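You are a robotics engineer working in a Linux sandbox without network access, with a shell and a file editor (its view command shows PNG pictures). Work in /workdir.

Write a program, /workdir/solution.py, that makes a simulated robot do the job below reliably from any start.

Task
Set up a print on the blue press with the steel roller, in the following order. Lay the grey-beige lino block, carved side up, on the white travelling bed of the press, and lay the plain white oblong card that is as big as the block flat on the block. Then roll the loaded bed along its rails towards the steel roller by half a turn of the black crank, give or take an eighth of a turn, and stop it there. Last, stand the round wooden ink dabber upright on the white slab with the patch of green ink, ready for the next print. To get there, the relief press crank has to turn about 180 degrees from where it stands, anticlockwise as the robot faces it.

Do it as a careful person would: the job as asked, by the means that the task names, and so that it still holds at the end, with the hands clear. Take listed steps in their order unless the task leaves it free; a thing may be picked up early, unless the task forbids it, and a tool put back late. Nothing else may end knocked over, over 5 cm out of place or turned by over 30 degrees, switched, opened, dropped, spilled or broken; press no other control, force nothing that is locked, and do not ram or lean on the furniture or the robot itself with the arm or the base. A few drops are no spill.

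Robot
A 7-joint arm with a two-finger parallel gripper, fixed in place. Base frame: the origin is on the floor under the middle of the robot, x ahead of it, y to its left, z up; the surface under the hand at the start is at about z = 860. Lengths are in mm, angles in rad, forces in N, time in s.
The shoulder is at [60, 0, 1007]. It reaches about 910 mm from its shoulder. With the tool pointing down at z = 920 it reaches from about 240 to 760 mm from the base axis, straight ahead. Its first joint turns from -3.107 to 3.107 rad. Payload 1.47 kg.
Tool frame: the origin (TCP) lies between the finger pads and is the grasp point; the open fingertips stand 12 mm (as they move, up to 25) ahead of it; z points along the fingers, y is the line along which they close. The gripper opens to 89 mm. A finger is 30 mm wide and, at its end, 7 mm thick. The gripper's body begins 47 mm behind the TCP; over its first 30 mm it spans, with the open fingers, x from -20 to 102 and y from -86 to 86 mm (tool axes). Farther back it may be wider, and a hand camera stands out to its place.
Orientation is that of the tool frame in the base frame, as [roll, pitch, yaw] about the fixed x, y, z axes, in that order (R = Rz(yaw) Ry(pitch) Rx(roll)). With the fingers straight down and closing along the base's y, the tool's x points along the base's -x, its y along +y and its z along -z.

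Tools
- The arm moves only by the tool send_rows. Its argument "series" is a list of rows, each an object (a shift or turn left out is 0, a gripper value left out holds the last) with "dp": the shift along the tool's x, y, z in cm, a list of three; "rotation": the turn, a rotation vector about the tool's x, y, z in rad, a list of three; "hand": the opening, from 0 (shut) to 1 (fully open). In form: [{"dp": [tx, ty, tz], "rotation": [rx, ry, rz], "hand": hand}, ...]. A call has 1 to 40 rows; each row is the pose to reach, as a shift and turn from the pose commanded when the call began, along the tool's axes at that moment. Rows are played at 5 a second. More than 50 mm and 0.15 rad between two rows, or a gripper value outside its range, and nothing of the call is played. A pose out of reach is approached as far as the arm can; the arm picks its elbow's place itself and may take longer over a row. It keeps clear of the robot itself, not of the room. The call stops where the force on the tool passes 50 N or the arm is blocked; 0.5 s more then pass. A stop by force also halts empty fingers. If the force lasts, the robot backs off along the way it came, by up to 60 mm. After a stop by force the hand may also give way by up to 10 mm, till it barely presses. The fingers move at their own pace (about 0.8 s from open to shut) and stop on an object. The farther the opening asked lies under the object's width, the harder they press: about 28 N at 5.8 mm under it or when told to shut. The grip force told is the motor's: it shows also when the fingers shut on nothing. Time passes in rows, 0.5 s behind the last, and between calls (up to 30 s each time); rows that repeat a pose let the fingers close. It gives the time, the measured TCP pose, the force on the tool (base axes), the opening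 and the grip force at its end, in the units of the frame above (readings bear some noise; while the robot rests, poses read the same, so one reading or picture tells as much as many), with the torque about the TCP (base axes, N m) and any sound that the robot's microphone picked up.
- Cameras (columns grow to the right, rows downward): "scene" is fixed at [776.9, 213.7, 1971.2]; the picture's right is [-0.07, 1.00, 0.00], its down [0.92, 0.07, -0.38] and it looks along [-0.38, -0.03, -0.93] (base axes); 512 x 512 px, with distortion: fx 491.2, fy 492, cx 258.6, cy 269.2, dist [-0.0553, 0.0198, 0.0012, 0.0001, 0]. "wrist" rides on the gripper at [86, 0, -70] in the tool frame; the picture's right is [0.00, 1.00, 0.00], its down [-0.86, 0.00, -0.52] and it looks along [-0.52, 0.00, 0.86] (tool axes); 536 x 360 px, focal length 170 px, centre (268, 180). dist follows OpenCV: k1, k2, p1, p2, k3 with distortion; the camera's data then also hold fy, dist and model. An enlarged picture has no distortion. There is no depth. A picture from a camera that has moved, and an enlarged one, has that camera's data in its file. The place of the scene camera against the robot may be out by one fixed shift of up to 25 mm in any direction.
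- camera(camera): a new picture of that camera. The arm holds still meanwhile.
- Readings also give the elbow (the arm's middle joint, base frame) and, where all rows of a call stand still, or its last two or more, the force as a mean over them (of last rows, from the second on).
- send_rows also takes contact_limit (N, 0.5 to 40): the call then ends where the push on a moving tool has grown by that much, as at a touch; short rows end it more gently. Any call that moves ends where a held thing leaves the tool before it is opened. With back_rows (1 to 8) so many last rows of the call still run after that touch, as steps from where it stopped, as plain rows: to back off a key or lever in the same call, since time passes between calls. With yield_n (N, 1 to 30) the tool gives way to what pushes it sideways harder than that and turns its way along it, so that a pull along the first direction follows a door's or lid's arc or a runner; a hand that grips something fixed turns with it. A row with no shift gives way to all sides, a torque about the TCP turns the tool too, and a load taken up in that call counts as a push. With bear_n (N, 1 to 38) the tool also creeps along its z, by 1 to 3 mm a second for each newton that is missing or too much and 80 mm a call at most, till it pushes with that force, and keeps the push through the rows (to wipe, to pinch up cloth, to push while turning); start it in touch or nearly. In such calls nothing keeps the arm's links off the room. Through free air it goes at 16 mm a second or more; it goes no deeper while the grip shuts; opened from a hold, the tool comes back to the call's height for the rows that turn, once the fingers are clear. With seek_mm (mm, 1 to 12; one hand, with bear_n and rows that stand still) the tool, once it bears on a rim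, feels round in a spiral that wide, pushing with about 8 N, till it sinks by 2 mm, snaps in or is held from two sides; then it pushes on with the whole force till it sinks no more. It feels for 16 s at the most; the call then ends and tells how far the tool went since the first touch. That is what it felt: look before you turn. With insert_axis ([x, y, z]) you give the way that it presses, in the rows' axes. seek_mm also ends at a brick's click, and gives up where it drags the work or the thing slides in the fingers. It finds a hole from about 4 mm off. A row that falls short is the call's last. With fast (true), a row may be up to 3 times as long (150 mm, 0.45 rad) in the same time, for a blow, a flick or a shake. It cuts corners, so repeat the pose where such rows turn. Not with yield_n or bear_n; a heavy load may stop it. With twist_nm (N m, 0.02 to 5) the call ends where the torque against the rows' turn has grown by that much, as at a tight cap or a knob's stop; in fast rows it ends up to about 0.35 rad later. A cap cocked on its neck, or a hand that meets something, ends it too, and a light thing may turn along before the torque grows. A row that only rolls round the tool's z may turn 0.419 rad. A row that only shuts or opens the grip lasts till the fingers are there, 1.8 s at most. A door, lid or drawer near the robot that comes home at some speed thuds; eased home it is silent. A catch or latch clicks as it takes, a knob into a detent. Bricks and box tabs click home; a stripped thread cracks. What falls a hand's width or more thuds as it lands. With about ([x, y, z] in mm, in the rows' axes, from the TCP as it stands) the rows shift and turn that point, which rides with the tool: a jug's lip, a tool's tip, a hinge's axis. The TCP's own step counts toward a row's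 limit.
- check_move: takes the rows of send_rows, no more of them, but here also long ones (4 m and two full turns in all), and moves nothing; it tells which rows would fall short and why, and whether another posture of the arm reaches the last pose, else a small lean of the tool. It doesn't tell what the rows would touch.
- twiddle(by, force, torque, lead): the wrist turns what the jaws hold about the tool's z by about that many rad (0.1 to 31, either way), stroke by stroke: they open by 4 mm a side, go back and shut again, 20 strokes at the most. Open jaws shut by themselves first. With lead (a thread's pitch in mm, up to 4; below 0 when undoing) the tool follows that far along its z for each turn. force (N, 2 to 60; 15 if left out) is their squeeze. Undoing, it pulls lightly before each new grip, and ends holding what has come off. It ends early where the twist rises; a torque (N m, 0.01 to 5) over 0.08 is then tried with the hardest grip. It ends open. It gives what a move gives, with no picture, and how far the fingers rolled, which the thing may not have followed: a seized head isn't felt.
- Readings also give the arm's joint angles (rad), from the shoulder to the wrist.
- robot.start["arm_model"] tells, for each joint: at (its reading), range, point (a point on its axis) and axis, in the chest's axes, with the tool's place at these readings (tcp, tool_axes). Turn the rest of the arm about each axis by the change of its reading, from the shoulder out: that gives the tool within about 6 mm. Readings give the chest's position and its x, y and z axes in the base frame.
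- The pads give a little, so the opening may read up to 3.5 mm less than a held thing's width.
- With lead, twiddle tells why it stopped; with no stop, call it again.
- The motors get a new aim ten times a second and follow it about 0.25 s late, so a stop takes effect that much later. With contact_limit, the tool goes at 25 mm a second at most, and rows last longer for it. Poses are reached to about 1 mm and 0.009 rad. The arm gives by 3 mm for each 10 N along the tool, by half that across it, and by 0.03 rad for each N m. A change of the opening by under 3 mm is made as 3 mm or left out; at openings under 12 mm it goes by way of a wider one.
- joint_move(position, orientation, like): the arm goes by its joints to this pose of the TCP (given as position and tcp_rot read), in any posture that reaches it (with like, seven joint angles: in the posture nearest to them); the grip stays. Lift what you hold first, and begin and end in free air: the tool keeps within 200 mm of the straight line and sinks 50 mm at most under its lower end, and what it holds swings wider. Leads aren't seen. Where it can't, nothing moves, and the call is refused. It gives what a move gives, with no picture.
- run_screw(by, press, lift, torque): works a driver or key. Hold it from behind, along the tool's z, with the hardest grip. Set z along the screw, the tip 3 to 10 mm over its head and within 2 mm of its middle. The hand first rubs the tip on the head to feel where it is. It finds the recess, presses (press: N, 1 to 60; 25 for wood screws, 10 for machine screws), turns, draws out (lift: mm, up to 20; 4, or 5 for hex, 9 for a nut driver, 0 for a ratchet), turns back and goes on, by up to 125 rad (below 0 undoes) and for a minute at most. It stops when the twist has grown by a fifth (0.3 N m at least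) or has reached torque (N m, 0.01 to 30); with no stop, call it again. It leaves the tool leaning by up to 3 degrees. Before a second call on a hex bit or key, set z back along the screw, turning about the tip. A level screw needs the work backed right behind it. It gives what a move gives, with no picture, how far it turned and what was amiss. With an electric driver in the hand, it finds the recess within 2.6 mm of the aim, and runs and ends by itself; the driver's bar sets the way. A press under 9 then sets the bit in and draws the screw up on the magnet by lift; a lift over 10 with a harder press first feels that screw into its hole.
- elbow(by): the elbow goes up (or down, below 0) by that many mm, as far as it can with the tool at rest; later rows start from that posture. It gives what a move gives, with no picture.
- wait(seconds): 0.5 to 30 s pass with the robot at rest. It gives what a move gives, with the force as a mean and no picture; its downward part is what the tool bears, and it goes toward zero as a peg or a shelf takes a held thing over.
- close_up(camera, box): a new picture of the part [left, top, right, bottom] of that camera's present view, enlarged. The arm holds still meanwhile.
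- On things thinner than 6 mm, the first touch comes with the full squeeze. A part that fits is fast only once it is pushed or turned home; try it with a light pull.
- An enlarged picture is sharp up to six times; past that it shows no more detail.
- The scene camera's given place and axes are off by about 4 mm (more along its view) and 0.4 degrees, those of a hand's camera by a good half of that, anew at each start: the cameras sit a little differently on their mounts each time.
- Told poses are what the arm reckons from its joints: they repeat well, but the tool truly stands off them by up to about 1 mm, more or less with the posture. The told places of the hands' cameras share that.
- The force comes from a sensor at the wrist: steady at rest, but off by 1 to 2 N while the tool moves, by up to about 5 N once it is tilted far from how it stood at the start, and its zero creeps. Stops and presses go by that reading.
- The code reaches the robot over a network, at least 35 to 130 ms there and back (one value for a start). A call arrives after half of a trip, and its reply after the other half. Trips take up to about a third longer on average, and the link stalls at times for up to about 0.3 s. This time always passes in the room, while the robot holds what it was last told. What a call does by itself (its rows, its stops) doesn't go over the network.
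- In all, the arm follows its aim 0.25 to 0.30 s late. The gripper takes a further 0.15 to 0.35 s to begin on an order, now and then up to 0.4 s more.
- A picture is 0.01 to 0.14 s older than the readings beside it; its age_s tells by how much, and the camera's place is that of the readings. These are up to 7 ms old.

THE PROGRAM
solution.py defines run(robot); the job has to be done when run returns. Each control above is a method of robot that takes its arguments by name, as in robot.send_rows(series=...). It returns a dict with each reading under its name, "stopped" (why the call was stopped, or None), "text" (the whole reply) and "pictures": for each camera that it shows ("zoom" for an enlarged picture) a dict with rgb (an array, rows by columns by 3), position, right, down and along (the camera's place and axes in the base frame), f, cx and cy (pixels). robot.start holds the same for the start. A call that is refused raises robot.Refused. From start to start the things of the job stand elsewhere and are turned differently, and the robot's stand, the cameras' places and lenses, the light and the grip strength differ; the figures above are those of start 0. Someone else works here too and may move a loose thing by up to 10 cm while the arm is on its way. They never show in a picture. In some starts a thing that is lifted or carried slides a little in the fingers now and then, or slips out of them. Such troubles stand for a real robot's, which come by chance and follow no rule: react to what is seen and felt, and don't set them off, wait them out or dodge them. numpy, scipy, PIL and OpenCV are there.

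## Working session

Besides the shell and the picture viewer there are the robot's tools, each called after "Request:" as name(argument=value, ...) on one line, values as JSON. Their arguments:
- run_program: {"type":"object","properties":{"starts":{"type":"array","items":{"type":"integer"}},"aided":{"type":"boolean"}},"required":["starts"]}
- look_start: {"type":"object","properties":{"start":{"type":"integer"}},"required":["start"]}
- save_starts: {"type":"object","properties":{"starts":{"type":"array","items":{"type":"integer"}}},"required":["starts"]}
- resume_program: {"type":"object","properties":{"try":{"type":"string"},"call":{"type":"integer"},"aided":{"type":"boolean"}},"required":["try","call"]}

Start 0 reads:
time_s: 0.0
position: [231.4, 221.5, 1299.0]
tcp_rot: [-3.141, 0.0, -3.142]
ft_force: [0.0, 0.0, 0.0]
moment: [0.0, 0.0, 0.0]
finger_gap: 88.8
finger_force: 0.0
joint angles: [0.897, -0.339, 0.009, 1.36, 0.003, 2.121, -2.232]
elbow: [30.0, -37.1, 1301.0]
chest position: [0.1, 0.0, 1007.1]
chest axes: [[1.0, -0.0002, 0.0], [0.0002, 1.0, 0.0], [0.0, 0.0, 1.0]]
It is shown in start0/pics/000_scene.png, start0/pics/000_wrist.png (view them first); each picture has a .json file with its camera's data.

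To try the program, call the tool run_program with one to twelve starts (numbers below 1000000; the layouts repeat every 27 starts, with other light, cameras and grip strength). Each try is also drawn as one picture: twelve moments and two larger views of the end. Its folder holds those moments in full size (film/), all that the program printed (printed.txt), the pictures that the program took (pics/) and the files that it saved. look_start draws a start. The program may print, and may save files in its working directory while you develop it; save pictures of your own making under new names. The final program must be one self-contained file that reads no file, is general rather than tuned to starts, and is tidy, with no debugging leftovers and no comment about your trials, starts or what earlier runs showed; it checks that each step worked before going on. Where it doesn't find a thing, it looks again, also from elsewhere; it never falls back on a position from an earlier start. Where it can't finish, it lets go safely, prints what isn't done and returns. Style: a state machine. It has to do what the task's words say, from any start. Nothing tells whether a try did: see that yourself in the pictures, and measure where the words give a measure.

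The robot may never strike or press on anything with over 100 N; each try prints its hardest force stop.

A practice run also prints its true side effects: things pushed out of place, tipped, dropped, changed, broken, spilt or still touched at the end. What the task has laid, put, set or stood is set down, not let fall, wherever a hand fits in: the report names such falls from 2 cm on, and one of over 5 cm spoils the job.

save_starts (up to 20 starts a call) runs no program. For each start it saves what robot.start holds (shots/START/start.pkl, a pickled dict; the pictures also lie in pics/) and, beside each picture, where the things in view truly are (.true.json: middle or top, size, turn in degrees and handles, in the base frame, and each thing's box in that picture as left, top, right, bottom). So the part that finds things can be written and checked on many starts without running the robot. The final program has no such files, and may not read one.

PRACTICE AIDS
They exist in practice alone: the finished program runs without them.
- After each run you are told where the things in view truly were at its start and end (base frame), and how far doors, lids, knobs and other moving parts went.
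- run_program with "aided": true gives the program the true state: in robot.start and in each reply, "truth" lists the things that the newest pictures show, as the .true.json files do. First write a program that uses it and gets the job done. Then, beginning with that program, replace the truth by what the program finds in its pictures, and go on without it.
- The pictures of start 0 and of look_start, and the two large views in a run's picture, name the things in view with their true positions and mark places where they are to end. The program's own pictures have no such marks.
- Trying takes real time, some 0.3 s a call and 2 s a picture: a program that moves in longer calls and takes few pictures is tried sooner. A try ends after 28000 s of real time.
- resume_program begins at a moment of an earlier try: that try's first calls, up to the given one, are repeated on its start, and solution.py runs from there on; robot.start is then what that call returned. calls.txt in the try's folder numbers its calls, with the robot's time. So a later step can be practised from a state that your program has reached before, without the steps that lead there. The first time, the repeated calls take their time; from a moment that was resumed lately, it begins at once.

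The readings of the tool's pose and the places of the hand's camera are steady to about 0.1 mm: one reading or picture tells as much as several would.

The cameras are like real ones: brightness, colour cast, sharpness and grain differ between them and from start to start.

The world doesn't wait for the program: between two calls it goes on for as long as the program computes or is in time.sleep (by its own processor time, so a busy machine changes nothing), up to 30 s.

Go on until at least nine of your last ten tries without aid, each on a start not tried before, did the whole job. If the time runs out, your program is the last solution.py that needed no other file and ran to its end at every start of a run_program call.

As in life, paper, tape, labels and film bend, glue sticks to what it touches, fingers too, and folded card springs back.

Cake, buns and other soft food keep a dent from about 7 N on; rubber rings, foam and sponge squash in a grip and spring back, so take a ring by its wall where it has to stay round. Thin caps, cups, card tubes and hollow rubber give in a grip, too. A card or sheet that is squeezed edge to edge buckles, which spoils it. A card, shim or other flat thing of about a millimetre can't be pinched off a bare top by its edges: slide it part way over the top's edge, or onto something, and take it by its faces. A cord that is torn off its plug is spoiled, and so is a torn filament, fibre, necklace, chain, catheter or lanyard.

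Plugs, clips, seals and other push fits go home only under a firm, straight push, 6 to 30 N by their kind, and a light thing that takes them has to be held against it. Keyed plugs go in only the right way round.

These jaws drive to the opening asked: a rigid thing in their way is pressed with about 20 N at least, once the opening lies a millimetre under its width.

```bash
cd /workdir; ls -laR . | head -50; cat start0/pics/*.json; python3 -c "import cv2, scipy, numpy; print(cv2.__version__, scipy.__version__, numpy.__version__)"; nproc; free -g
```

```text
.:
total 16
drwxr-xr-x  4 agent agent 4096 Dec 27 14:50 .
drwxr-xr-x 22 root  root  4096 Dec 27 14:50 ..
drwxr-xr-x  2 agent agent 4096 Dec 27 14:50 pics
drwxr-xr-x  3 agent agent 4096 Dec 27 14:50 start0

./pics:
total 8
drwxr-xr-x 2 agent agent 4096 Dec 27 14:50 .
drwxr-xr-x 4 agent agent 4096 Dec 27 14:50 ..

./start0:
total 12
drwxr-xr-x 3 agent agent 4096 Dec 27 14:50 .
drwxr-xr-x 4 agent agent 4096 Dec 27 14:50 ..
drwxr-xr-x 2 agent agent 4096 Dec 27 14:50 pics

./start0/pics:
total 680
drwxr-xr-x 2 agent agent   4096 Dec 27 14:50 .
drwxr-xr-x 3 agent agent   4096 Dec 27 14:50 ..
-rw-r--r-- 1 agent agent    273 Jan  1  1970 000_scene.json
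-rw-r--r-- 1 agent agent 359697 Jan  1  1970 000_scene.png
-rw-r--r-- 1 agent agent    193 Jan  1  1970 000_wrist.json
-rw-r--r-- 1 agent agent 318887 Jan  1  1970 000_wrist.png
{"position": [776.9, 213.7, 1971.2], "right": [-0.0737, 0.9973, 0.0], "down": [0.9231, 0.0682, -0.3785], "along": [-0.3775, -0.0279, -0.9256], "f": 491.2, "cx": 258.6, "cy": 269.2, "fy": 492.0, "dist": [-0.0553, 0.0198, 0.0012, 0.0001, 0], "model": "radial", "age_s": 0.11}{"position": [145.5, 221.4, 1369.2], "right": [0.0009, 1.0, 0.0004], "down": [0.8556, -0.001, 0.5177], "along": [0.5177, -0.0001, -0.8556], "f": 170.0, "cx": 268.0, "cy": 180.0, "age_s": 0.047}4.12.0 1.16.1 2.3.5
2
               total        used        free      shared  buff/cache   available
Mem:               3           0           3           0           0           3
Swap:              0           0           0
```

View /workdir/start0/pics/000_scene.png

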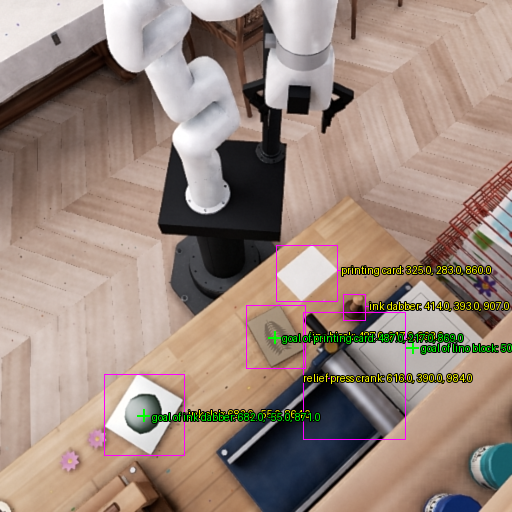

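View /workdir/start0/pics/000_wrist.png

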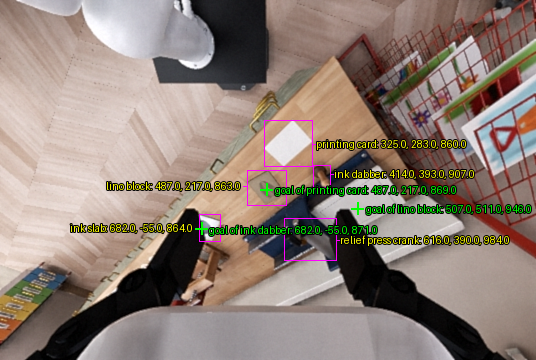

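Request:
save_starts(starts=[0,1,2,3,4,5,6,7,8,9,10,11,12,13,14,15,16,17,18,19])

```text
shots/0: start.pkl, pics/000_scene.true.json, pics/000_wrist.true.json
shots/1: start.pkl, pics/000_scene.true.json, pics/000_wrist.true.json
shots/2: start.pkl, pics/000_scene.true.json, pics/000_wrist.true.json
shots/3: start.pkl, pics/000_scene.true.json, pics/000_wrist.true.json
shots/4: start.pkl, pics/000_scene.true.json, pics/000_wrist.true.json
shots/5: start.pkl, pics/000_scene.true.json, pics/000_wrist.true.json
shots/6: start.pkl, pics/000_scene.true.json, pics/000_wrist.true.json
shots/7: start.pkl, pics/000_scene.true.json, pics/000_wrist.true.json
shots/8: start.pkl, pics/000_scene.true.json, pics/000_wrist.true.json
shots/9: start.pkl, pics/000_scene.true.json, pics/000_wrist.true.json
shots/10: start.pkl, pics/000_scene.true.json, pics/000_wrist.true.json
shots/11: start.pkl, pics/000_scene.true.json, pics/000_wrist.true.json
shots/12: start.pkl, pics/000_scene.true.json, pics/000_wrist.true.json
shots/13: start.pkl, pics/000_scene.true.json, pics/000_wrist.true.json
shots/14: start.pkl, pics/000_scene.true.json, pics/000_wrist.true.json
shots/15: start.pkl, pics/000_scene.true.json, pics/000_wrist.true.json
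shots/16: start.pkl, pics/000_scene.true.json, pics/000_wrist.true.json
shots/17: start.pkl, pics/000_scene.true.json, pics/000_wrist.true.json
shots/18: start.pkl, pics/000_scene.true.json, pics/000_wrist.true.json
shots/19: start.pkl, pics/000_scene.true.json, pics/000_wrist.true.json
```

Request:
save_starts(starts=[20,21,22,23,24,25,26])

```text
shots/20: start.pkl, pics/000_scene.true.json, pics/000_wrist.true.json
shots/21: start.pkl, pics/000_scene.true.json, pics/000_wrist.true.json
shots/22: start.pkl, pics/000_scene.true.json, pics/000_wrist.true.json
shots/23: start.pkl, pics/000_scene.true.json, pics/000_wrist.true.json
shots/24: start.pkl, pics/000_scene.true.json, pics/000_wrist.true.json
shots/25: start.pkl, pics/000_scene.true.json, pics/000_wrist.true.json
shots/26: start.pkl, pics/000_scene.true.json, pics/000_wrist.true.json
```

```bash
cd /workdir; ls -R shots/0; cat shots/0/pics/000_scene.true.json; echo; cat shots/0/pics/000_wrist.true.json; python3 -c "
import pickle,numpy as np
s=pickle.load(open('shots/0/start.pkl','rb'))
for k,v in s.items():
    if k=='pictures':
        for c,p in v.items(): print(c,{a:(b if a!='rgb' else b.shape) for a,b in p.items()})
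    else: print(k,v)
"
```

```text
shots/0:
pics
start.pkl

shots/0/pics:
000_scene.json
000_scene.png
000_scene.true.json
000_wrist.json
000_wrist.png
000_wrist.true.json
{"time_s": 0.0, "things": [{"name": "lino block", "centre": [487.0, 217.0, 863.0], "size": [120.0, 90.0, 6.0], "yaw": 33.0, "tilt": 0, "foot_top_z": [860.0, 866.0], "box": [246, 305, 305, 368]}, {"name": "relief press bed top", "top": [507.0, 511.0, 946.0], "size": [240.0, 180.0], "yaw": -45.0}, {"name": "printing card", "centre": [325.0, 283.0, 860.0], "size": [120.0, 90.0, 1.0], "yaw": -44.0, "tilt": 0, "foot_top_z": [860.0, 861.0], "box": [276, 245, 337, 301]}, {"name": "relief press crank", "centre": [616.0, 390.0, 984.0], "handles": [[513.0, 287.0, 1065.0]], "moves": "turns", "axis": [-0.71, -0.71, 0.0], "pivot": [622.0, 396.0, 980.0], "now": 0.0, "shut_open": [0.0, 667.0], "box": [303, 312, 405, 439]}, {"name": "ink dabber", "centre": [414.0, 393.0, 907.0], "size": [46.0, 46.0, 95.0], "yaw": -84.0, "tilt": 0, "foot_top_z": [860.0, 955.0], "box": [343, 294, 365, 320]}, {"name": "ink slab", "centre": [682.0, -55.0, 864.0], "size": [130.0, 120.0, 8.0], "yaw": 156.0, "tilt": 0, "foot_top_z": [860.0, 868.0], "box": [104, 374, 184, 455]}]}
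{"time_s": 0.0, "things": [{"name": "lino block", "centre": [487.0, 217.0, 863.0], "size": [120.0, 90.0, 6.0], "yaw": 33.0, "tilt": 0, "foot_top_z": [860.0, 866.0], "box": [247, 170, 286, 205]}, {"name": "relief press bed top", "top": [507.0, 511.0, 946.0], "size": [240.0, 180.0], "yaw": -45.0}, {"name": "printing card", "centre": [325.0, 283.0, 860.0], "size": [120.0, 90.0, 1.0], "yaw": -44.0, "tilt": 0, "foot_top_z": [860.0, 861.0], "box": [264, 120, 312, 166]}, {"name": "relief press crank", "centre": [616.0, 390.0, 984.0], "handles": [[513.0, 287.0, 1065.0]], "moves": "turns", "axis": [-0.71, -0.71, 0.0], "pivot": [622.0, 396.0, 980.0], "now": 0.0, "shut_open": [0.0, 667.0], "box": [284, 218, 336, 260]}, {"name": "ink dabber", "centre": [414.0, 393.0, 907.0], "size": [46.0, 46.0, 95.0], "yaw": -84.0, "tilt": 0, "foot_top_z": [860.0, 955.0], "box": [313, 165, 330, 187]}, {"name": "ink slab", "centre": [682.0, -55.0, 864.0], "size": [130.0, 120.0, 8.0], "yaw": 156.0, "tilt": 0, "foot_top_z": [860.0, 868.0], "box": [199, 214, 220, 241]}]}stopped None
text time_s: 0.0
position: [231.4, 221.5, 1299.0]
tcp_rot: [-3.141, 0.0, -3.142]
ft_force: [0.0, 0.0, 0.0]
moment: [0.0, 0.0, 0.0]
finger_gap: 88.8
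finger_force: 0.0
joint angles: [0.897, -0.339, 0.009, 1.36, 0.003, 2.121, -2.232]
elbow: [30.0, -37.1, 1301.0]
chest position: [0.1, 0.0, 1007.1]
chest axes: [[1.0, -0.0002, 0.0], [0.0002, 1.0, 0.0], [0.0, 0.0, 1.0]]
time_s 0.0
position [231.4, 221.5, 1299.0]
tcp_rot [-3.141, 0.0, -3.142]
ft_force [0.0, 0.0, 0.0]
moment [0.0, 0.0, 0.0]
finger_gap 88.8
finger_force 0.0
joint angles [0.897, -0.339, 0.009, 1.36, 0.003, 2.121, -2.232]
elbow [30.0, -37.1, 1301.0]
chest position [0.1, 0.0, 1007.1]
chest axes [[1.0, -0.0002, 0.0], [0.0002, 1.0, 0.0], [0.0, 0.0, 1.0]]
scene {'position': array([ 776.9,  213.7, 1971.2]), 'right': array([-0.0737,  0.9973,  0.    ]), 'down': array([ 0.9231,  0.0682, -0.3785]), 'along': array([-0.3775, -0.0279, -0.9256]), 'f': 491.2, 'cx': 258.6, 'cy': 269.2, 'fy': 492.0, 'dist': array([-0.0553,  0.0198,  0.0012,  0.0001,  0.    ]), 'model': 'radial', 'age_s': 0.11, 'rgb': (512, 512, 3)}
wrist {'position': array([ 145.5,  221.4, 1369.2]), 'right': array([9.e-04, 1.e+00, 4.e-04]), 'down': array([ 0.8556, -0.001 ,  0.5177]), 'along': array([ 5.177e-01, -1.000e-04, -8.556e-01]), 'f': 170.0, 'cx': 268.0, 'cy': 180.0, 'age_s': 0.047, 'rgb': (360, 536, 3)}
arm_model {'at': [0.89727, -0.33772, 0.0096, 1.35961, 0.00419, 2.1197, -2.2328], 'range': [[-3.05433, 3.05433], [-2.02458, 2.05949], [-3.05433, 3.05433], [-0.05236, 3.15905], [-3.05433, 3.05433], [-1.65806, 3.10669], [-3.05433, 3.05433]], 'point': [[60.0, 0.0, 0.0], [60.0, 0.0, 0.0], [-0.6, -75.9, 276.4], [29.9, -36.9, 293.8], [184.6, 161.8, 538.7], [184.6, 161.8, 538.7], [231.3, 221.7, 441.7]], 'axis': [[0.0, 0.0, 1.0], [-0.7816, 0.6238, 0.0], [-0.2067, -0.259, 0.9435], [-0.7872, 0.6167, -0.0032], [0.5248, 0.6726, 0.5218], [-0.7886, 0.6149, 0.0004], [-0.0003, 0.0003, -1.0]], 'slides': [False, False, False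, False, False, False, False], 'tcp': [231.2, 221.8, 291.9], 'tool_axes': [[-1.0, 0.0003, 0.0003], [0.0003, 1.0, 0.0003], [-0.0003, 0.0003, -1.0]]}
```

```bash
cd /workdir; mkdir -p tmp; python3 -c "
import pickle,numpy as np,cv2
for g in range(3):
    ims=[pickle.load(open(f'shots/{i}/start.pkl','rb'))['pictures']['scene']['rgb'] for i in range(g*9,g*9+9)]
    ims=[cv2.putText(np.ascontiguousarray(im),str(g*9+i),(5,25),0,0.9,(255,0,0),2) for i,im in enumerate(ims)]
    m=np.vstack([np.hstack(ims[r*3:r*3+3]) for r in range(3)])
    cv2.imwrite(f'tmp/m{g}.png',m[...,::-1])
"
```

```text
(no output)
```

View /workdir/tmp/m0.png

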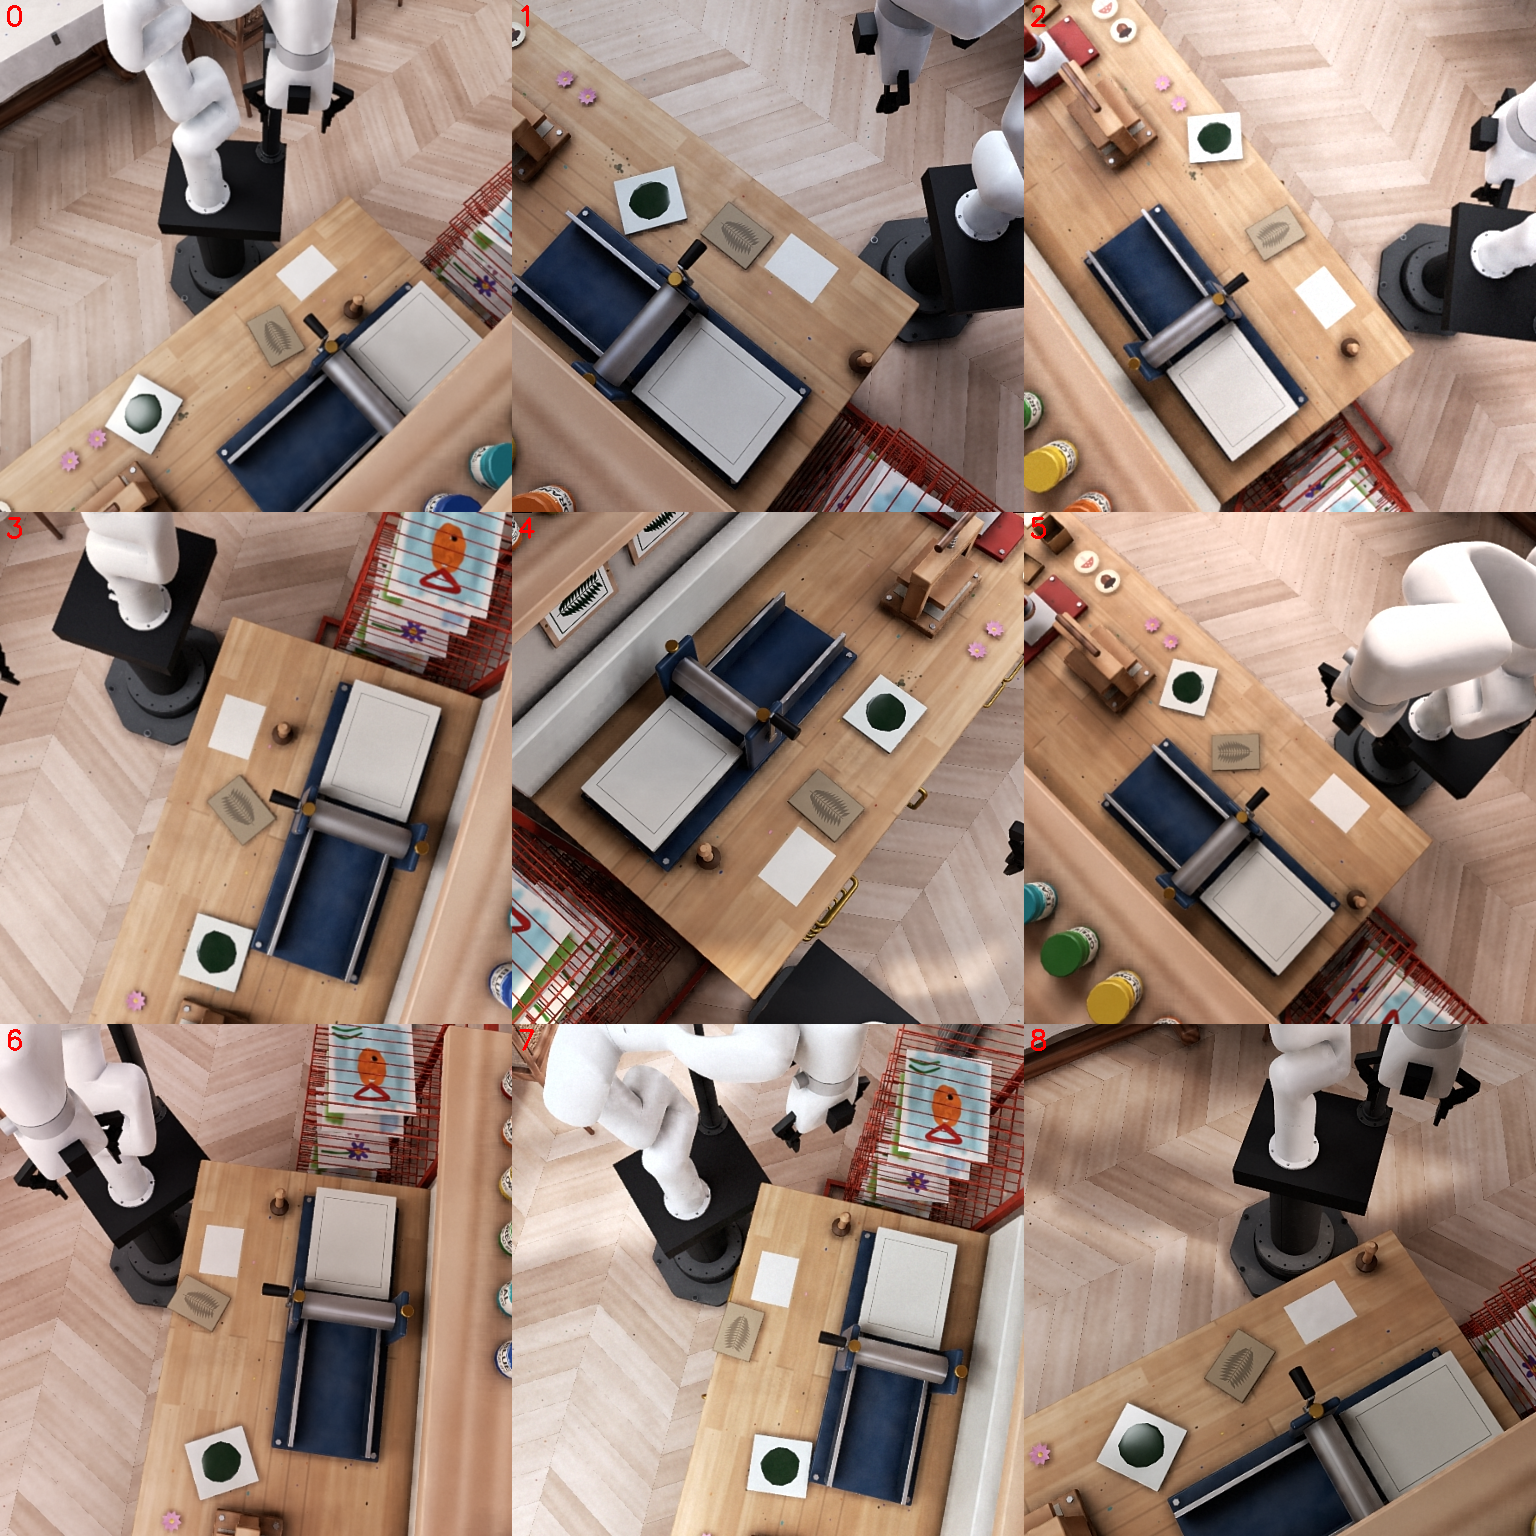

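View /workdir/tmp/m1.png

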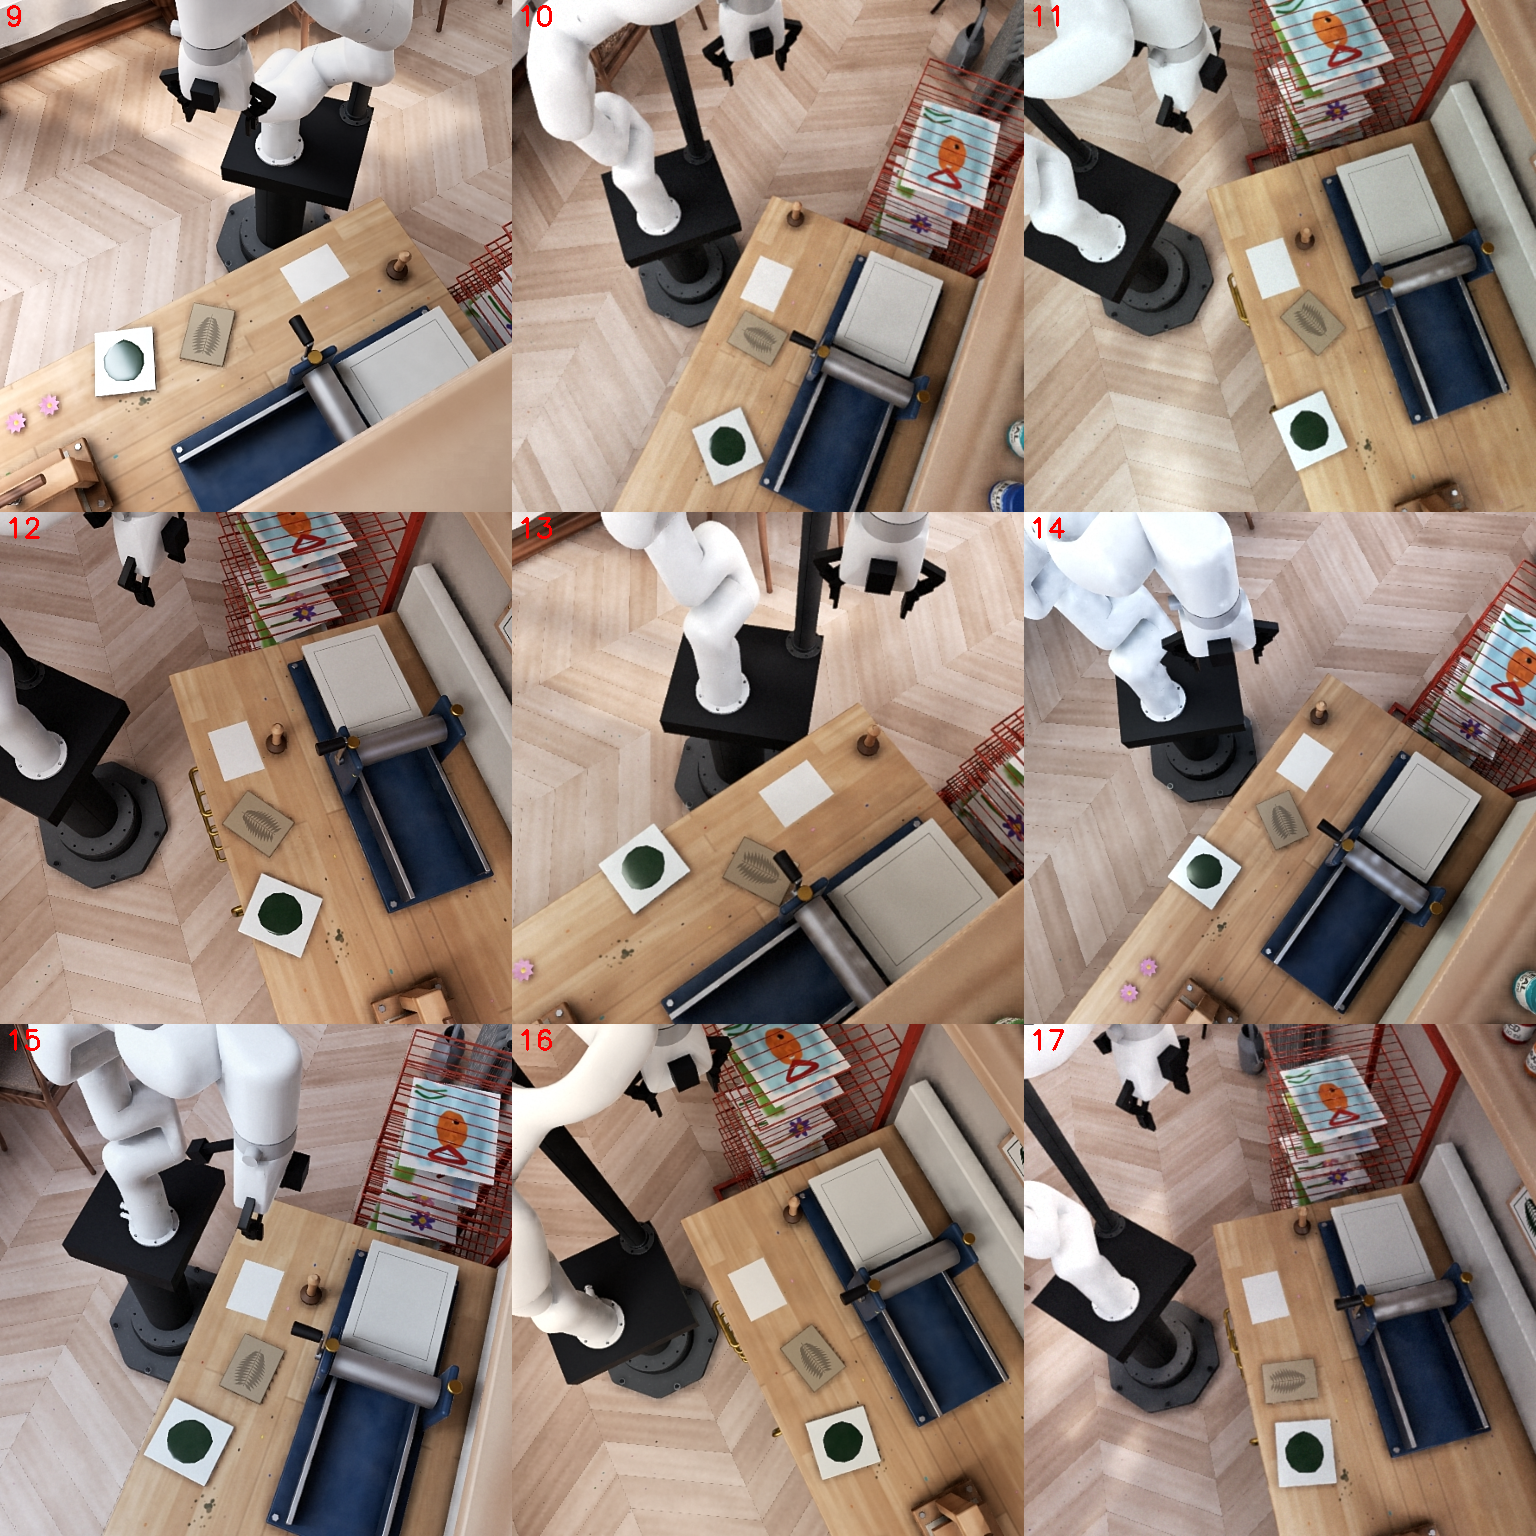

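View /workdir/tmp/m2.png

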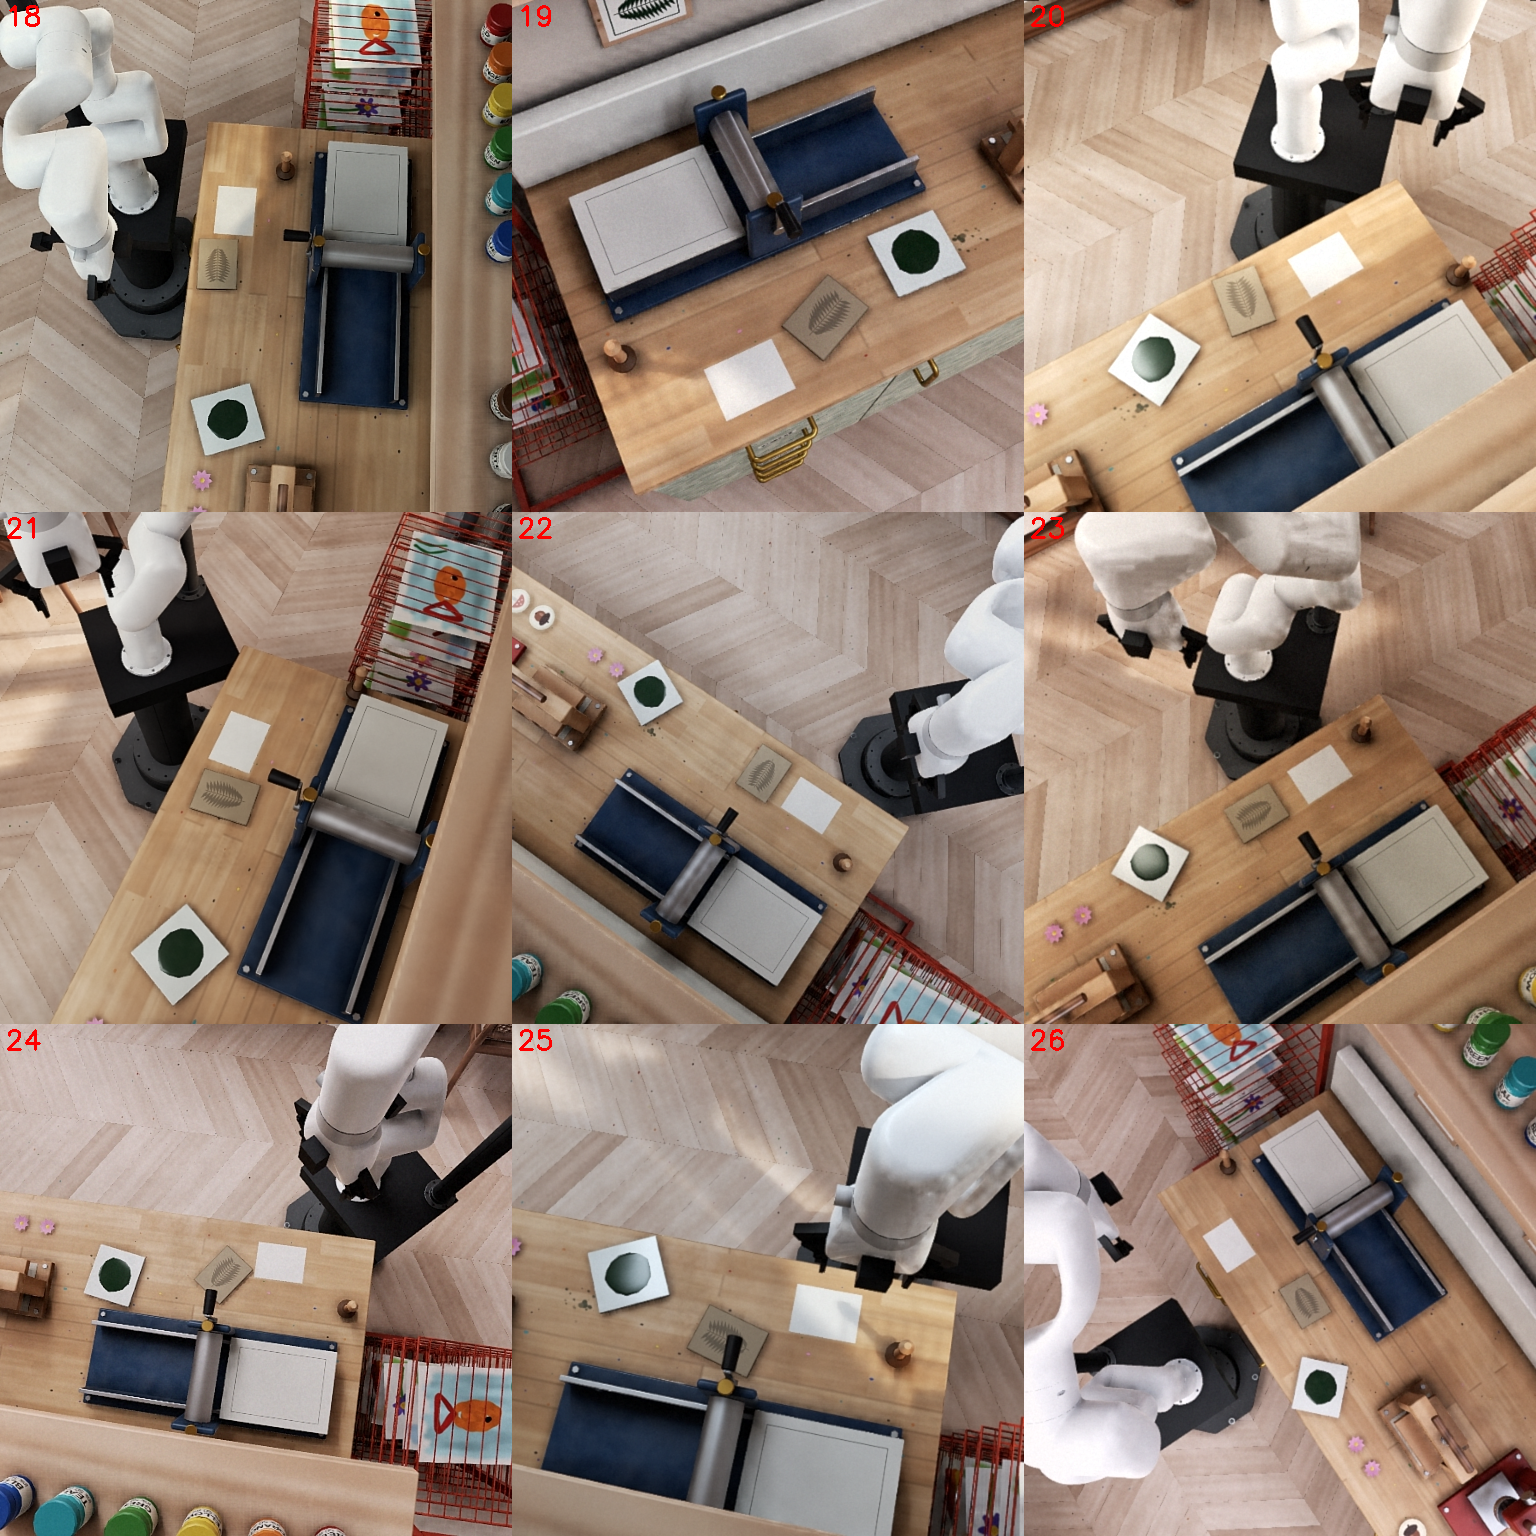

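```bash
cd /workdir; python3 -c "
import pickle,numpy as np,json
for i in range(27):
    s=pickle.load(open(f'shots/{i}/start.pkl','rb'))
    T={}
    for c in ['wrist','scene']:
        for t in json.load(open(f'shots/{i}/pics/000_{c}.true.json'))['things']: T[t['name']]=t
    print(i,'tcp',s['position'],'cam',s['pictures']['scene']['position'],'chest',s['chest position'])
    o=''
    for n,t in T.items():
        if 'crank' in n: o+=f\" crank piv{t['pivot']} h{t['handles']} ax{t['axis']} {t['now']} {t['shut_open']}\"
        else: o+=f\" {n.split()[-1]}{t.get('centre',t.get('top'))}y{t['yaw']}{t['size']}\"
    print('   ',o.replace('.0,',',').replace('.0]',']').replace(', ',','))
"
```

```text
0 tcp [231.4, 221.5, 1299.0] cam [ 776.9  213.7 1971.2] chest [0.1, 0.0, 1007.1]
     block[487,217,863]y33.0[120,90,6] top[507,511,946]y-45.0[240,180] card[325,283,860]y-44.0[120,90,1] crank piv[622,396,980] h[[513,287,1065]] ax[-0.71,-0.71,0] 0.0 [0,667] dabber[414,393,907]y-84.0[46,46,95] slab[682,-55,864]y156.0[130,120,8]
1 tcp [383.6, -82.2, 1213.9] cam [ 590.3  356.5 1881.2] chest [-0.2, 0.2, 1006.9]
     block[624,25,863]y135.0[120,90,6] top[684,334,946]y-45.0[240,180] card[502,106,860]y-44.0[120,90,1] crank piv[799,219,980] h[[690,110,1065]] ax[-0.71,-0.71,0] 0.0 [0,667] dabber[414,303,907]y174.0[46,46,95] slab[795,-68,864]y9.0[130,120,8]
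2 tcp [319.3, -28.6, 1302.0] cam [ 577.5  231.1 1993.9] chest [-0.1, -0.0, 1007.0]
     block[638,38,863]y39.0[120,90,6] top[684,405,946]y-45.0[240,180] card[502,177,860]y-44.0[120,90,1] crank piv[799,290,980] h[[690,181,1065]] ax[-0.71,-0.71,0] 0.0 [0,667] dabber[432,285,907]y158.0[46,46,95] slab[817,-177,864]y12.0[130,120,8]
3 tcp [74.6, -384.3, 1227.6] cam [ 505.3 -451.8 2000.9] chest [-0.1, 0.0, 1007.2]
     block[446,-394,863]y148.0[120,90,6] top[670,-197,946]y-90.0[240,180] card[380,-230,860]y-89.0[120,90,1] crank piv[670,-360,980] h[[516,-360,1065]] ax[-1,0,0] 0.0 [0,667] dabber[477,-217,907]y-49.0[46,46,95] slab[493,-684,864]y-88.0[130,120,8]
4 tcp [314.0, 64.2, 1290.4] cam [  74.7  245.5 1901.5] chest [0.2, 0.1, 1007.0]
     block[356,360,863]y-93.0[120,90,6] top[197,620,946]y0.0[240,180] card[230,330,860]y1.0[120,90,1] crank piv[360,620,980] h[[360,466,1065]] ax[0,-1,0] 0.0 [0,667] dabber[136,464,907]y-116.0[46,46,95] slab[584,386,864]y179.0[130,120,8]
5 tcp [375.9, -112.3, 1268.2] cam [ 608.6  -72.9 1960.1] chest [0.0, 0.2, 1006.9]
     block[514,-303,863]y-45.0[120,90,6] top[720,3,946]y-90.0[240,180] card[430,-30,860]y-89.0[120,90,1] crank piv[720,-160,980] h[[566,-160,1065]] ax[-1,0,0] 0.0 [0,667] dabber[574,151,907]y-163.0[46,46,95] slab[476,-507,864]y-151.0[130,120,8]
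6 tcp [310.9, -77.8, 1297.2] cam [ 748.2  -95.5 1969. ] chest [0.1, -0.0, 1007.1]
     block[467,-45,863]y25.0[120,90,6] top[578,299,946]y-45.0[240,180] card[396,71,860]y-44.0[120,90,1] crank piv[693,184,980] h[[584,75,1065]] ax[-0.71,-0.71,0] 0.0 [0,667] dabber[392,244,907]y-81.0[46,46,95] slab[780,-207,864]y71.0[130,120,8]
7 tcp [279.7, 222.6, 1231.9] cam [ 586.5  -73.8 1962.3] chest [-0.1, 0.1, 1006.9]Traceback (most recent call last):
  File "<string>", line 12, in <module>
    else: o+=f" {n.split()[-1]}{t.get('centre',t.get('top'))}y{t['yaw']}{t['size']}"
                                                               ~^^^^^^^
KeyError: 'yaw'
```

```bash
cd /workdir; cat > tmp/lay.py <<'E'
import pickle,numpy as np,json
np.set_printoptions(precision=0,suppress=True)
for i in range(27):
    s=pickle.load(open(f'shots/{i}/start.pkl','rb'))
    T={}
    for c in ['wrist','scene']:
        for t in json.load(open(f'shots/{i}/pics/000_{c}.true.json'))['things']: T.setdefault(t['name'],{}).update(t)
    cr=T['relief press crank']; piv=np.array(cr['pivot']); ax=np.array(cr['axis']); ax/=np.linalg.norm(ax)
    v=-ax[:2]; u=np.array([v[1],-v[0]]); a=np.degrees(np.arctan2(u[1],u[0]))
    f=lambda p:np.array([(np.array(p[:2])-piv[:2])@u,(np.array(p[:2])-piv[:2])@v])
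    o=f"{i:2d} a={a:4.0f} sh={f([60,0])} h={f(cr['handles'][0])}{cr['handles'][0][2]:.0f}"
    for n in ['relief press bed top','lino block','printing card','ink dabber','ink slab']:
        t=T.get(n)
        if t is None: o+=f' {n} none'; continue
        p=t.get('centre',t.get('top'))
        o+=f" {n.split()[-1][:4]}{f(p)}"+(f"{(t['yaw']-a+90)%180-90:4.0f}" if 'yaw' in t and 'dab' not in n else '')+f" r{np.hypot(p[0]-60,p[1]):.0f}"
    print(o, set(T)-{'relief press bed top','lino block','printing card','ink dabber','ink slab','relief press crank'})
E
python3 tmp/lay.py; cat shots/7/pics/000_scene.true.json
```

```text
 0 a= -45 sh=[-117. -677.] h=[  -0. -154.]1065 top[-163.    0.]   0 r679 bloc[  31. -222.]  78 r479 card[-130. -290.]   1 r388 dabb[-145. -149.] r529 slab[ 361. -276.]  21 r624 set()
 1 a= -45 sh=[-368. -677.] h=[  -0. -154.]1065 top[-163.    0.]   0 r708 bloc[  13. -261.]   0 r565 card[-130. -290.]   1 r455 dabb[-332. -213.] r466 slab[ 200. -206.]  54 r738 set()
 2 a= -45 sh=[-317. -728.] h=[  -0. -154.]1065 top[-163.    0.]   0 r744 bloc[  64. -292.]  84 r579 card[-130. -290.]   1 r476 dabb[-256. -263.] r469 slab[ 343. -317.]  57 r777 set()
 3 a= -90 sh=[-360. -610.] h=[   0. -154.]1065 top[-163.    0.]   0 r641 bloc[  34. -224.]  58 r552 card[-130. -290.]   1 r394 dabb[-143. -193.] r470 slab[ 324. -177.]   2 r810 set()
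 4 a=   0 sh=[-300. -620.] h=[   0. -154.]1065 top[-163.    0.]   0 r635 bloc[  -4. -260.]  87 r466 card[-130. -290.]   1 r371 dabb[-224. -156.] r470 slab[ 224. -234.]  -1 r651 set()
 5 a= -90 sh=[-160. -660.] h=[   0. -154.]1065 top[-163.    0.]   0 r660 bloc[ 143. -206.]  45 r546 card[-130. -290.]   1 r371 dabb[-311. -146.] r536 slab[ 347. -244.] -61 r656 set()
 6 a= -45 sh=[-317. -578.] h=[  -0. -154.]1065 top[-163.    0.]   0 r598 bloc[   2. -322.]  70 r409 card[-130. -290.]   1 r343 dabb[-255. -170.] r412 slab[ 338. -215.] -64 r749 set()
 7 a= -45 sh=[-317. -578.] h=[  -0. -154.]1065 top[-163.    0.]   0 r598 bloc[  10. -344.]  -4 r402 card[-130. -290.]   1 r343 dabb[-286. -166.] r413 slab[ 276. -182.] -85 r713 {'relief press bed', 'tenth drying rack leaf'}
 8 a= -45 sh=[-317. -728.] h=[  -0. -154.]1065 top[-163.    0.]   0 r744 bloc[  63. -271.]  29 r594 card[-130. -290.]   1 r476 dabb[-266. -335.] r396 slab[ 294. -222.] -53 r794 set()
 9 a= -45 sh=[-267. -677.] h=[  -0. -154.]1065 top[-163.    0.]   0 r685 bloc[ 132. -279.]  50 r564 card[-130. -290.]   1 r411 dabb[-284. -208.] r470 slab[ 303. -309.]  68 r679 set()
10 a= -45 sh=[-218. -677.] h=[  -0. -154.]1065 top[-163.    0.]   0 r680 bloc[   3. -253.]  86 r478 card[-130. -290.]   1 r397 dabb[-316. -295.] r395 slab[ 250. -211.]  49 r661 set()
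11 a= -45 sh=[-368. -677.] h=[  -0. -154.]1065 top[-163.    0.]   0 r708 bloc[  16. -244.]  25 r579 card[-130. -290.]   1 r455 dabb[-165. -201.] r518 slab[ 230. -327.]   5 r692 set()
12 a= -45 sh=[-317. -728.] h=[  -0. -154.]1065 top[-163.    0.]   0 r744 bloc[  40. -296.]  36 r560 card[-130. -290.]   1 r476 dabb[-112. -204.] r562 slab[ 227. -313.]  49 r684 set()
13 a= -45 sh=[-168. -627.] h=[  -0. -154.]1065 top[-163.    0.]   0 r627 bloc[  16. -202.] -62 r464 card[-130. -290.]   1 r339 dabb[-307. -286.] r369 slab[ 194. -334.]   4 r465 set()
14 a= -45 sh=[ -67. -728.] h=[  -0. -154.]1065 top[-163.    0.]   0 r734 bloc[  19. -251.]  61 r484 card[-129. -291.]   1 r441 dabb[-244. -329.] r436 slab[ 226. -326.] -89 r497 set()
15 a= -90 sh=[-260. -610.] h=[   0. -154.]1065 top[-163.    0.]   0 r618 bloc[  34. -236.]  -5 r476 card[-130. -290.]   1 r345 dabb[-154. -175.] r448 slab[ 208. -298.]  84 r562 {'relief press bed'}
16 a=   0 sh=[-250. -670.] h=[   0. -154.]1065 top[-163.    0.]   0 r676 bloc[  62. -248.]  12 r525 card[-130. -290.]   1 r398 dabb[-251. -140.] r530 slab[ 248. -272.]  80 r638 {'tenth drying rack leaf'}
17 a= -45 sh=[-267. -677.] h=[  -0. -154.]1065 top[-163.    0.]   0 r685 bloc[  81. -282.]  83 r527 card[-130. -290.]   1 r411 dabb[-290. -156.] r522 slab[ 237. -288.] -10 r637 set()
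18 a= -90 sh=[-210. -560.] h=[   0. -154.]1065 top[-163.    0.]   0 r562 bloc[   4. -317.]   4 r324 card[-130. -290.]   1 r282 dabb[-235. -182.] r379 slab[ 343. -260.] -69 r629 set()
19 a= -45 sh=[-368. -727.] h=[  -0. -153.]1065 top[-163.    1.]   0 r756 bloc[  26. -248.]  24 r620 card[-130. -290.]   1 r497 dabb[-302. -177.] r553 slab[ 217. -211.]  -1 r780 set()
20 a= -45 sh=[-267. -628.] h=[  -0. -154.]1065 top[-163.    0.]   0 r637 bloc[  45. -304.]  81 r450 card[-129. -291.]   1 r364 dabb[-337. -140.] r493 slab[ 241. -286.]  28 r612 {'relief press bed'}
21 a= -45 sh=[-317. -627.] h=[  -0. -154.]1065 top[-163.    0.]   0 r646 bloc[  -5. -268.] -86 r476 card[-130. -290.]   1 r386 dabb[-332. -105.] r523 slab[ 298. -221.] -25 r738 set()
22 a= -45 sh=[-318. -677.] h=[  -1. -153.]1065 top[-164.   -0.]   0 r695 bloc[  10. -290.] -90 r508 card[-130. -290.]   1 r431 dabb[-267. -216.] r465 slab[ 363. -299.] -25 r779 set()
23 a= -45 sh=[-168. -678.] h=[  -0. -154.]1065 top[-163.   -1.]   0 r677 bloc[  39. -291.]   0 r439 card[-129. -291.]   1 r389 dabb[-261. -317.] r373 slab[ 292. -319.] -60 r583 set()
24 a= -45 sh=[-317. -578.] h=[  -0. -154.]1065 top[-163.    0.]   0 r598 bloc[   6. -240.]  55 r467 card[-130. -290.]   1 r343 dabb[-303. -197.] r381 slab[ 274. -200.]  81 r701 set()
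25 a= -90 sh=[-260. -560.] h=[   0. -154.]1065 top[-163.    0.]   0 r568 bloc[  32. -206.] -15 r459 card[-130. -290.]   1 r300 dabb[-266. -237.] r323 slab[ 238. -291.]  27 r566 {'relief press bed'}
26 a= -90 sh=[  90. -610.] h=[   0. -154.]1065 top[-163.    0.]   0 r660 bloc[ 103. -206.]  -3 r404 card[-130. -290.]   1 r388 dabb[-313. -176.] r592 slab[ 305. -296.] -45 r381 set()
{"time_s": 0.0, "things": [{"name": "lino block", "centre": [457.0, -66.0, 863.0], "size": [120.0, 90.0, 6.0], "yaw": -49.0, "tilt": 0, "foot_top_z": [860.0, 866.0], "box": [200, 277, 253, 338]}, {"name": "relief press bed top", "top": [578.0, 299.0, 946.0], "size": [240.0, 180.0], "yaw": -45.0}, {"name": "printing card", "centre": [396.0, 71.0, 860.0], "size": [120.0, 90.0, 1.0], "yaw": -44.0, "tilt": 0, "foot_top_z": [860.0, 861.0], "box": [239, 227, 287, 284]}, {"name": "relief press crank", "centre": [687.0, 178.0, 984.0], "handles": [[584.0, 75.0, 1065.0]], "moves": "turns", "axis": [-0.71, -0.71, 0.0], "pivot": [693.0, 184.0, 980.0], "now": 0.0, "shut_open": [0.0, 667.0], "box": [306, 306, 437, 360]}, {"name": "ink dabber", "centre": [373.0, 269.0, 907.0], "size": [46.0, 46.0, 95.0], "yaw": -50.0, "tilt": 0, "foot_top_z": [860.0, 955.0], "box": [320, 188, 339, 213]}, {"name": "ink slab", "centre": [759.0, -140.0, 864.0], "size": [130.0, 120.0, 8.0], "yaw": -130.0, "tilt": 0, "foot_top_z": [860.0, 868.0], "box": [234, 409, 301, 474]}, {"name": "relief press bed", "centre": [578.0, 299.0, 940.0], "moves": "slides", "axis": [0.71, -0.71, 0.0], "now": 0.0, "shut_open": [0.0, 326.0], "box": [346, 203, 445, 327]}, {"name": "tenth drying rack leaf", "centre": [293.0, 618.0, 1065.0], "handles": [[177.0, 502.0, 1065.0]], "moves": "turns", "axis": [-0.71, 0.71, 0.0], "pivot": [410.0, 735.0, 1065.0], "now":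 -0.0, "shut_open": [0.0, 40.0], "box": [366, -3, 531, 154]}]}
```

Request:
look_start(start=19)

```text
time_s: 0.0
position: [359.9, -154.5, 1257.2]
tcp_rot: [3.141, 0.0, 3.14]
ft_force: [0.0, 0.0, 0.0]
moment: [0.0, 0.0, 0.0]
finger_gap: 88.8
finger_force: 0.0
joint angles: [-0.684, -0.272, 0.15, 1.452, 0.044, 1.958, 2.62]
elbow: [42.9, 24.0, 1303.1]
chest position: [0.0, 0.0, 1006.9]
chest axes: [[1.0, -0.0002, 0.0], [0.0002, 1.0, 0.0], [0.0, 0.0, 1.0]]
pictures: runs/003_start19/pics/000_scene.png, runs/003_start19/pics/000_wrist.png
```

```bash
cd /workdir; python3 -c "
import pickle,numpy as np,cv2
for i in [19,4]:
    im=pickle.load(open(f'shots/{i}/start.pkl','rb'))['pictures']['scene']['rgb']
    cv2.imwrite(f'tmp/s{i}.png',cv2.resize(im[...,::-1],None,fx=2.5,fy=2.5,interpolation=cv2.INTER_CUBIC))
for g in range(1):
    ims=[pickle.load(open(f'shots/{i}/start.pkl','rb'))['pictures']['wrist']['rgb'] for i in range(g*12,g*12+12)]
    m=np.vstack([np.hstack(ims[r*3:r*3+3]) for r in range(4)])
    cv2.imwrite(f'tmp/w{g}.png',m[...,::-1])
"
```

```text
(no output)
```

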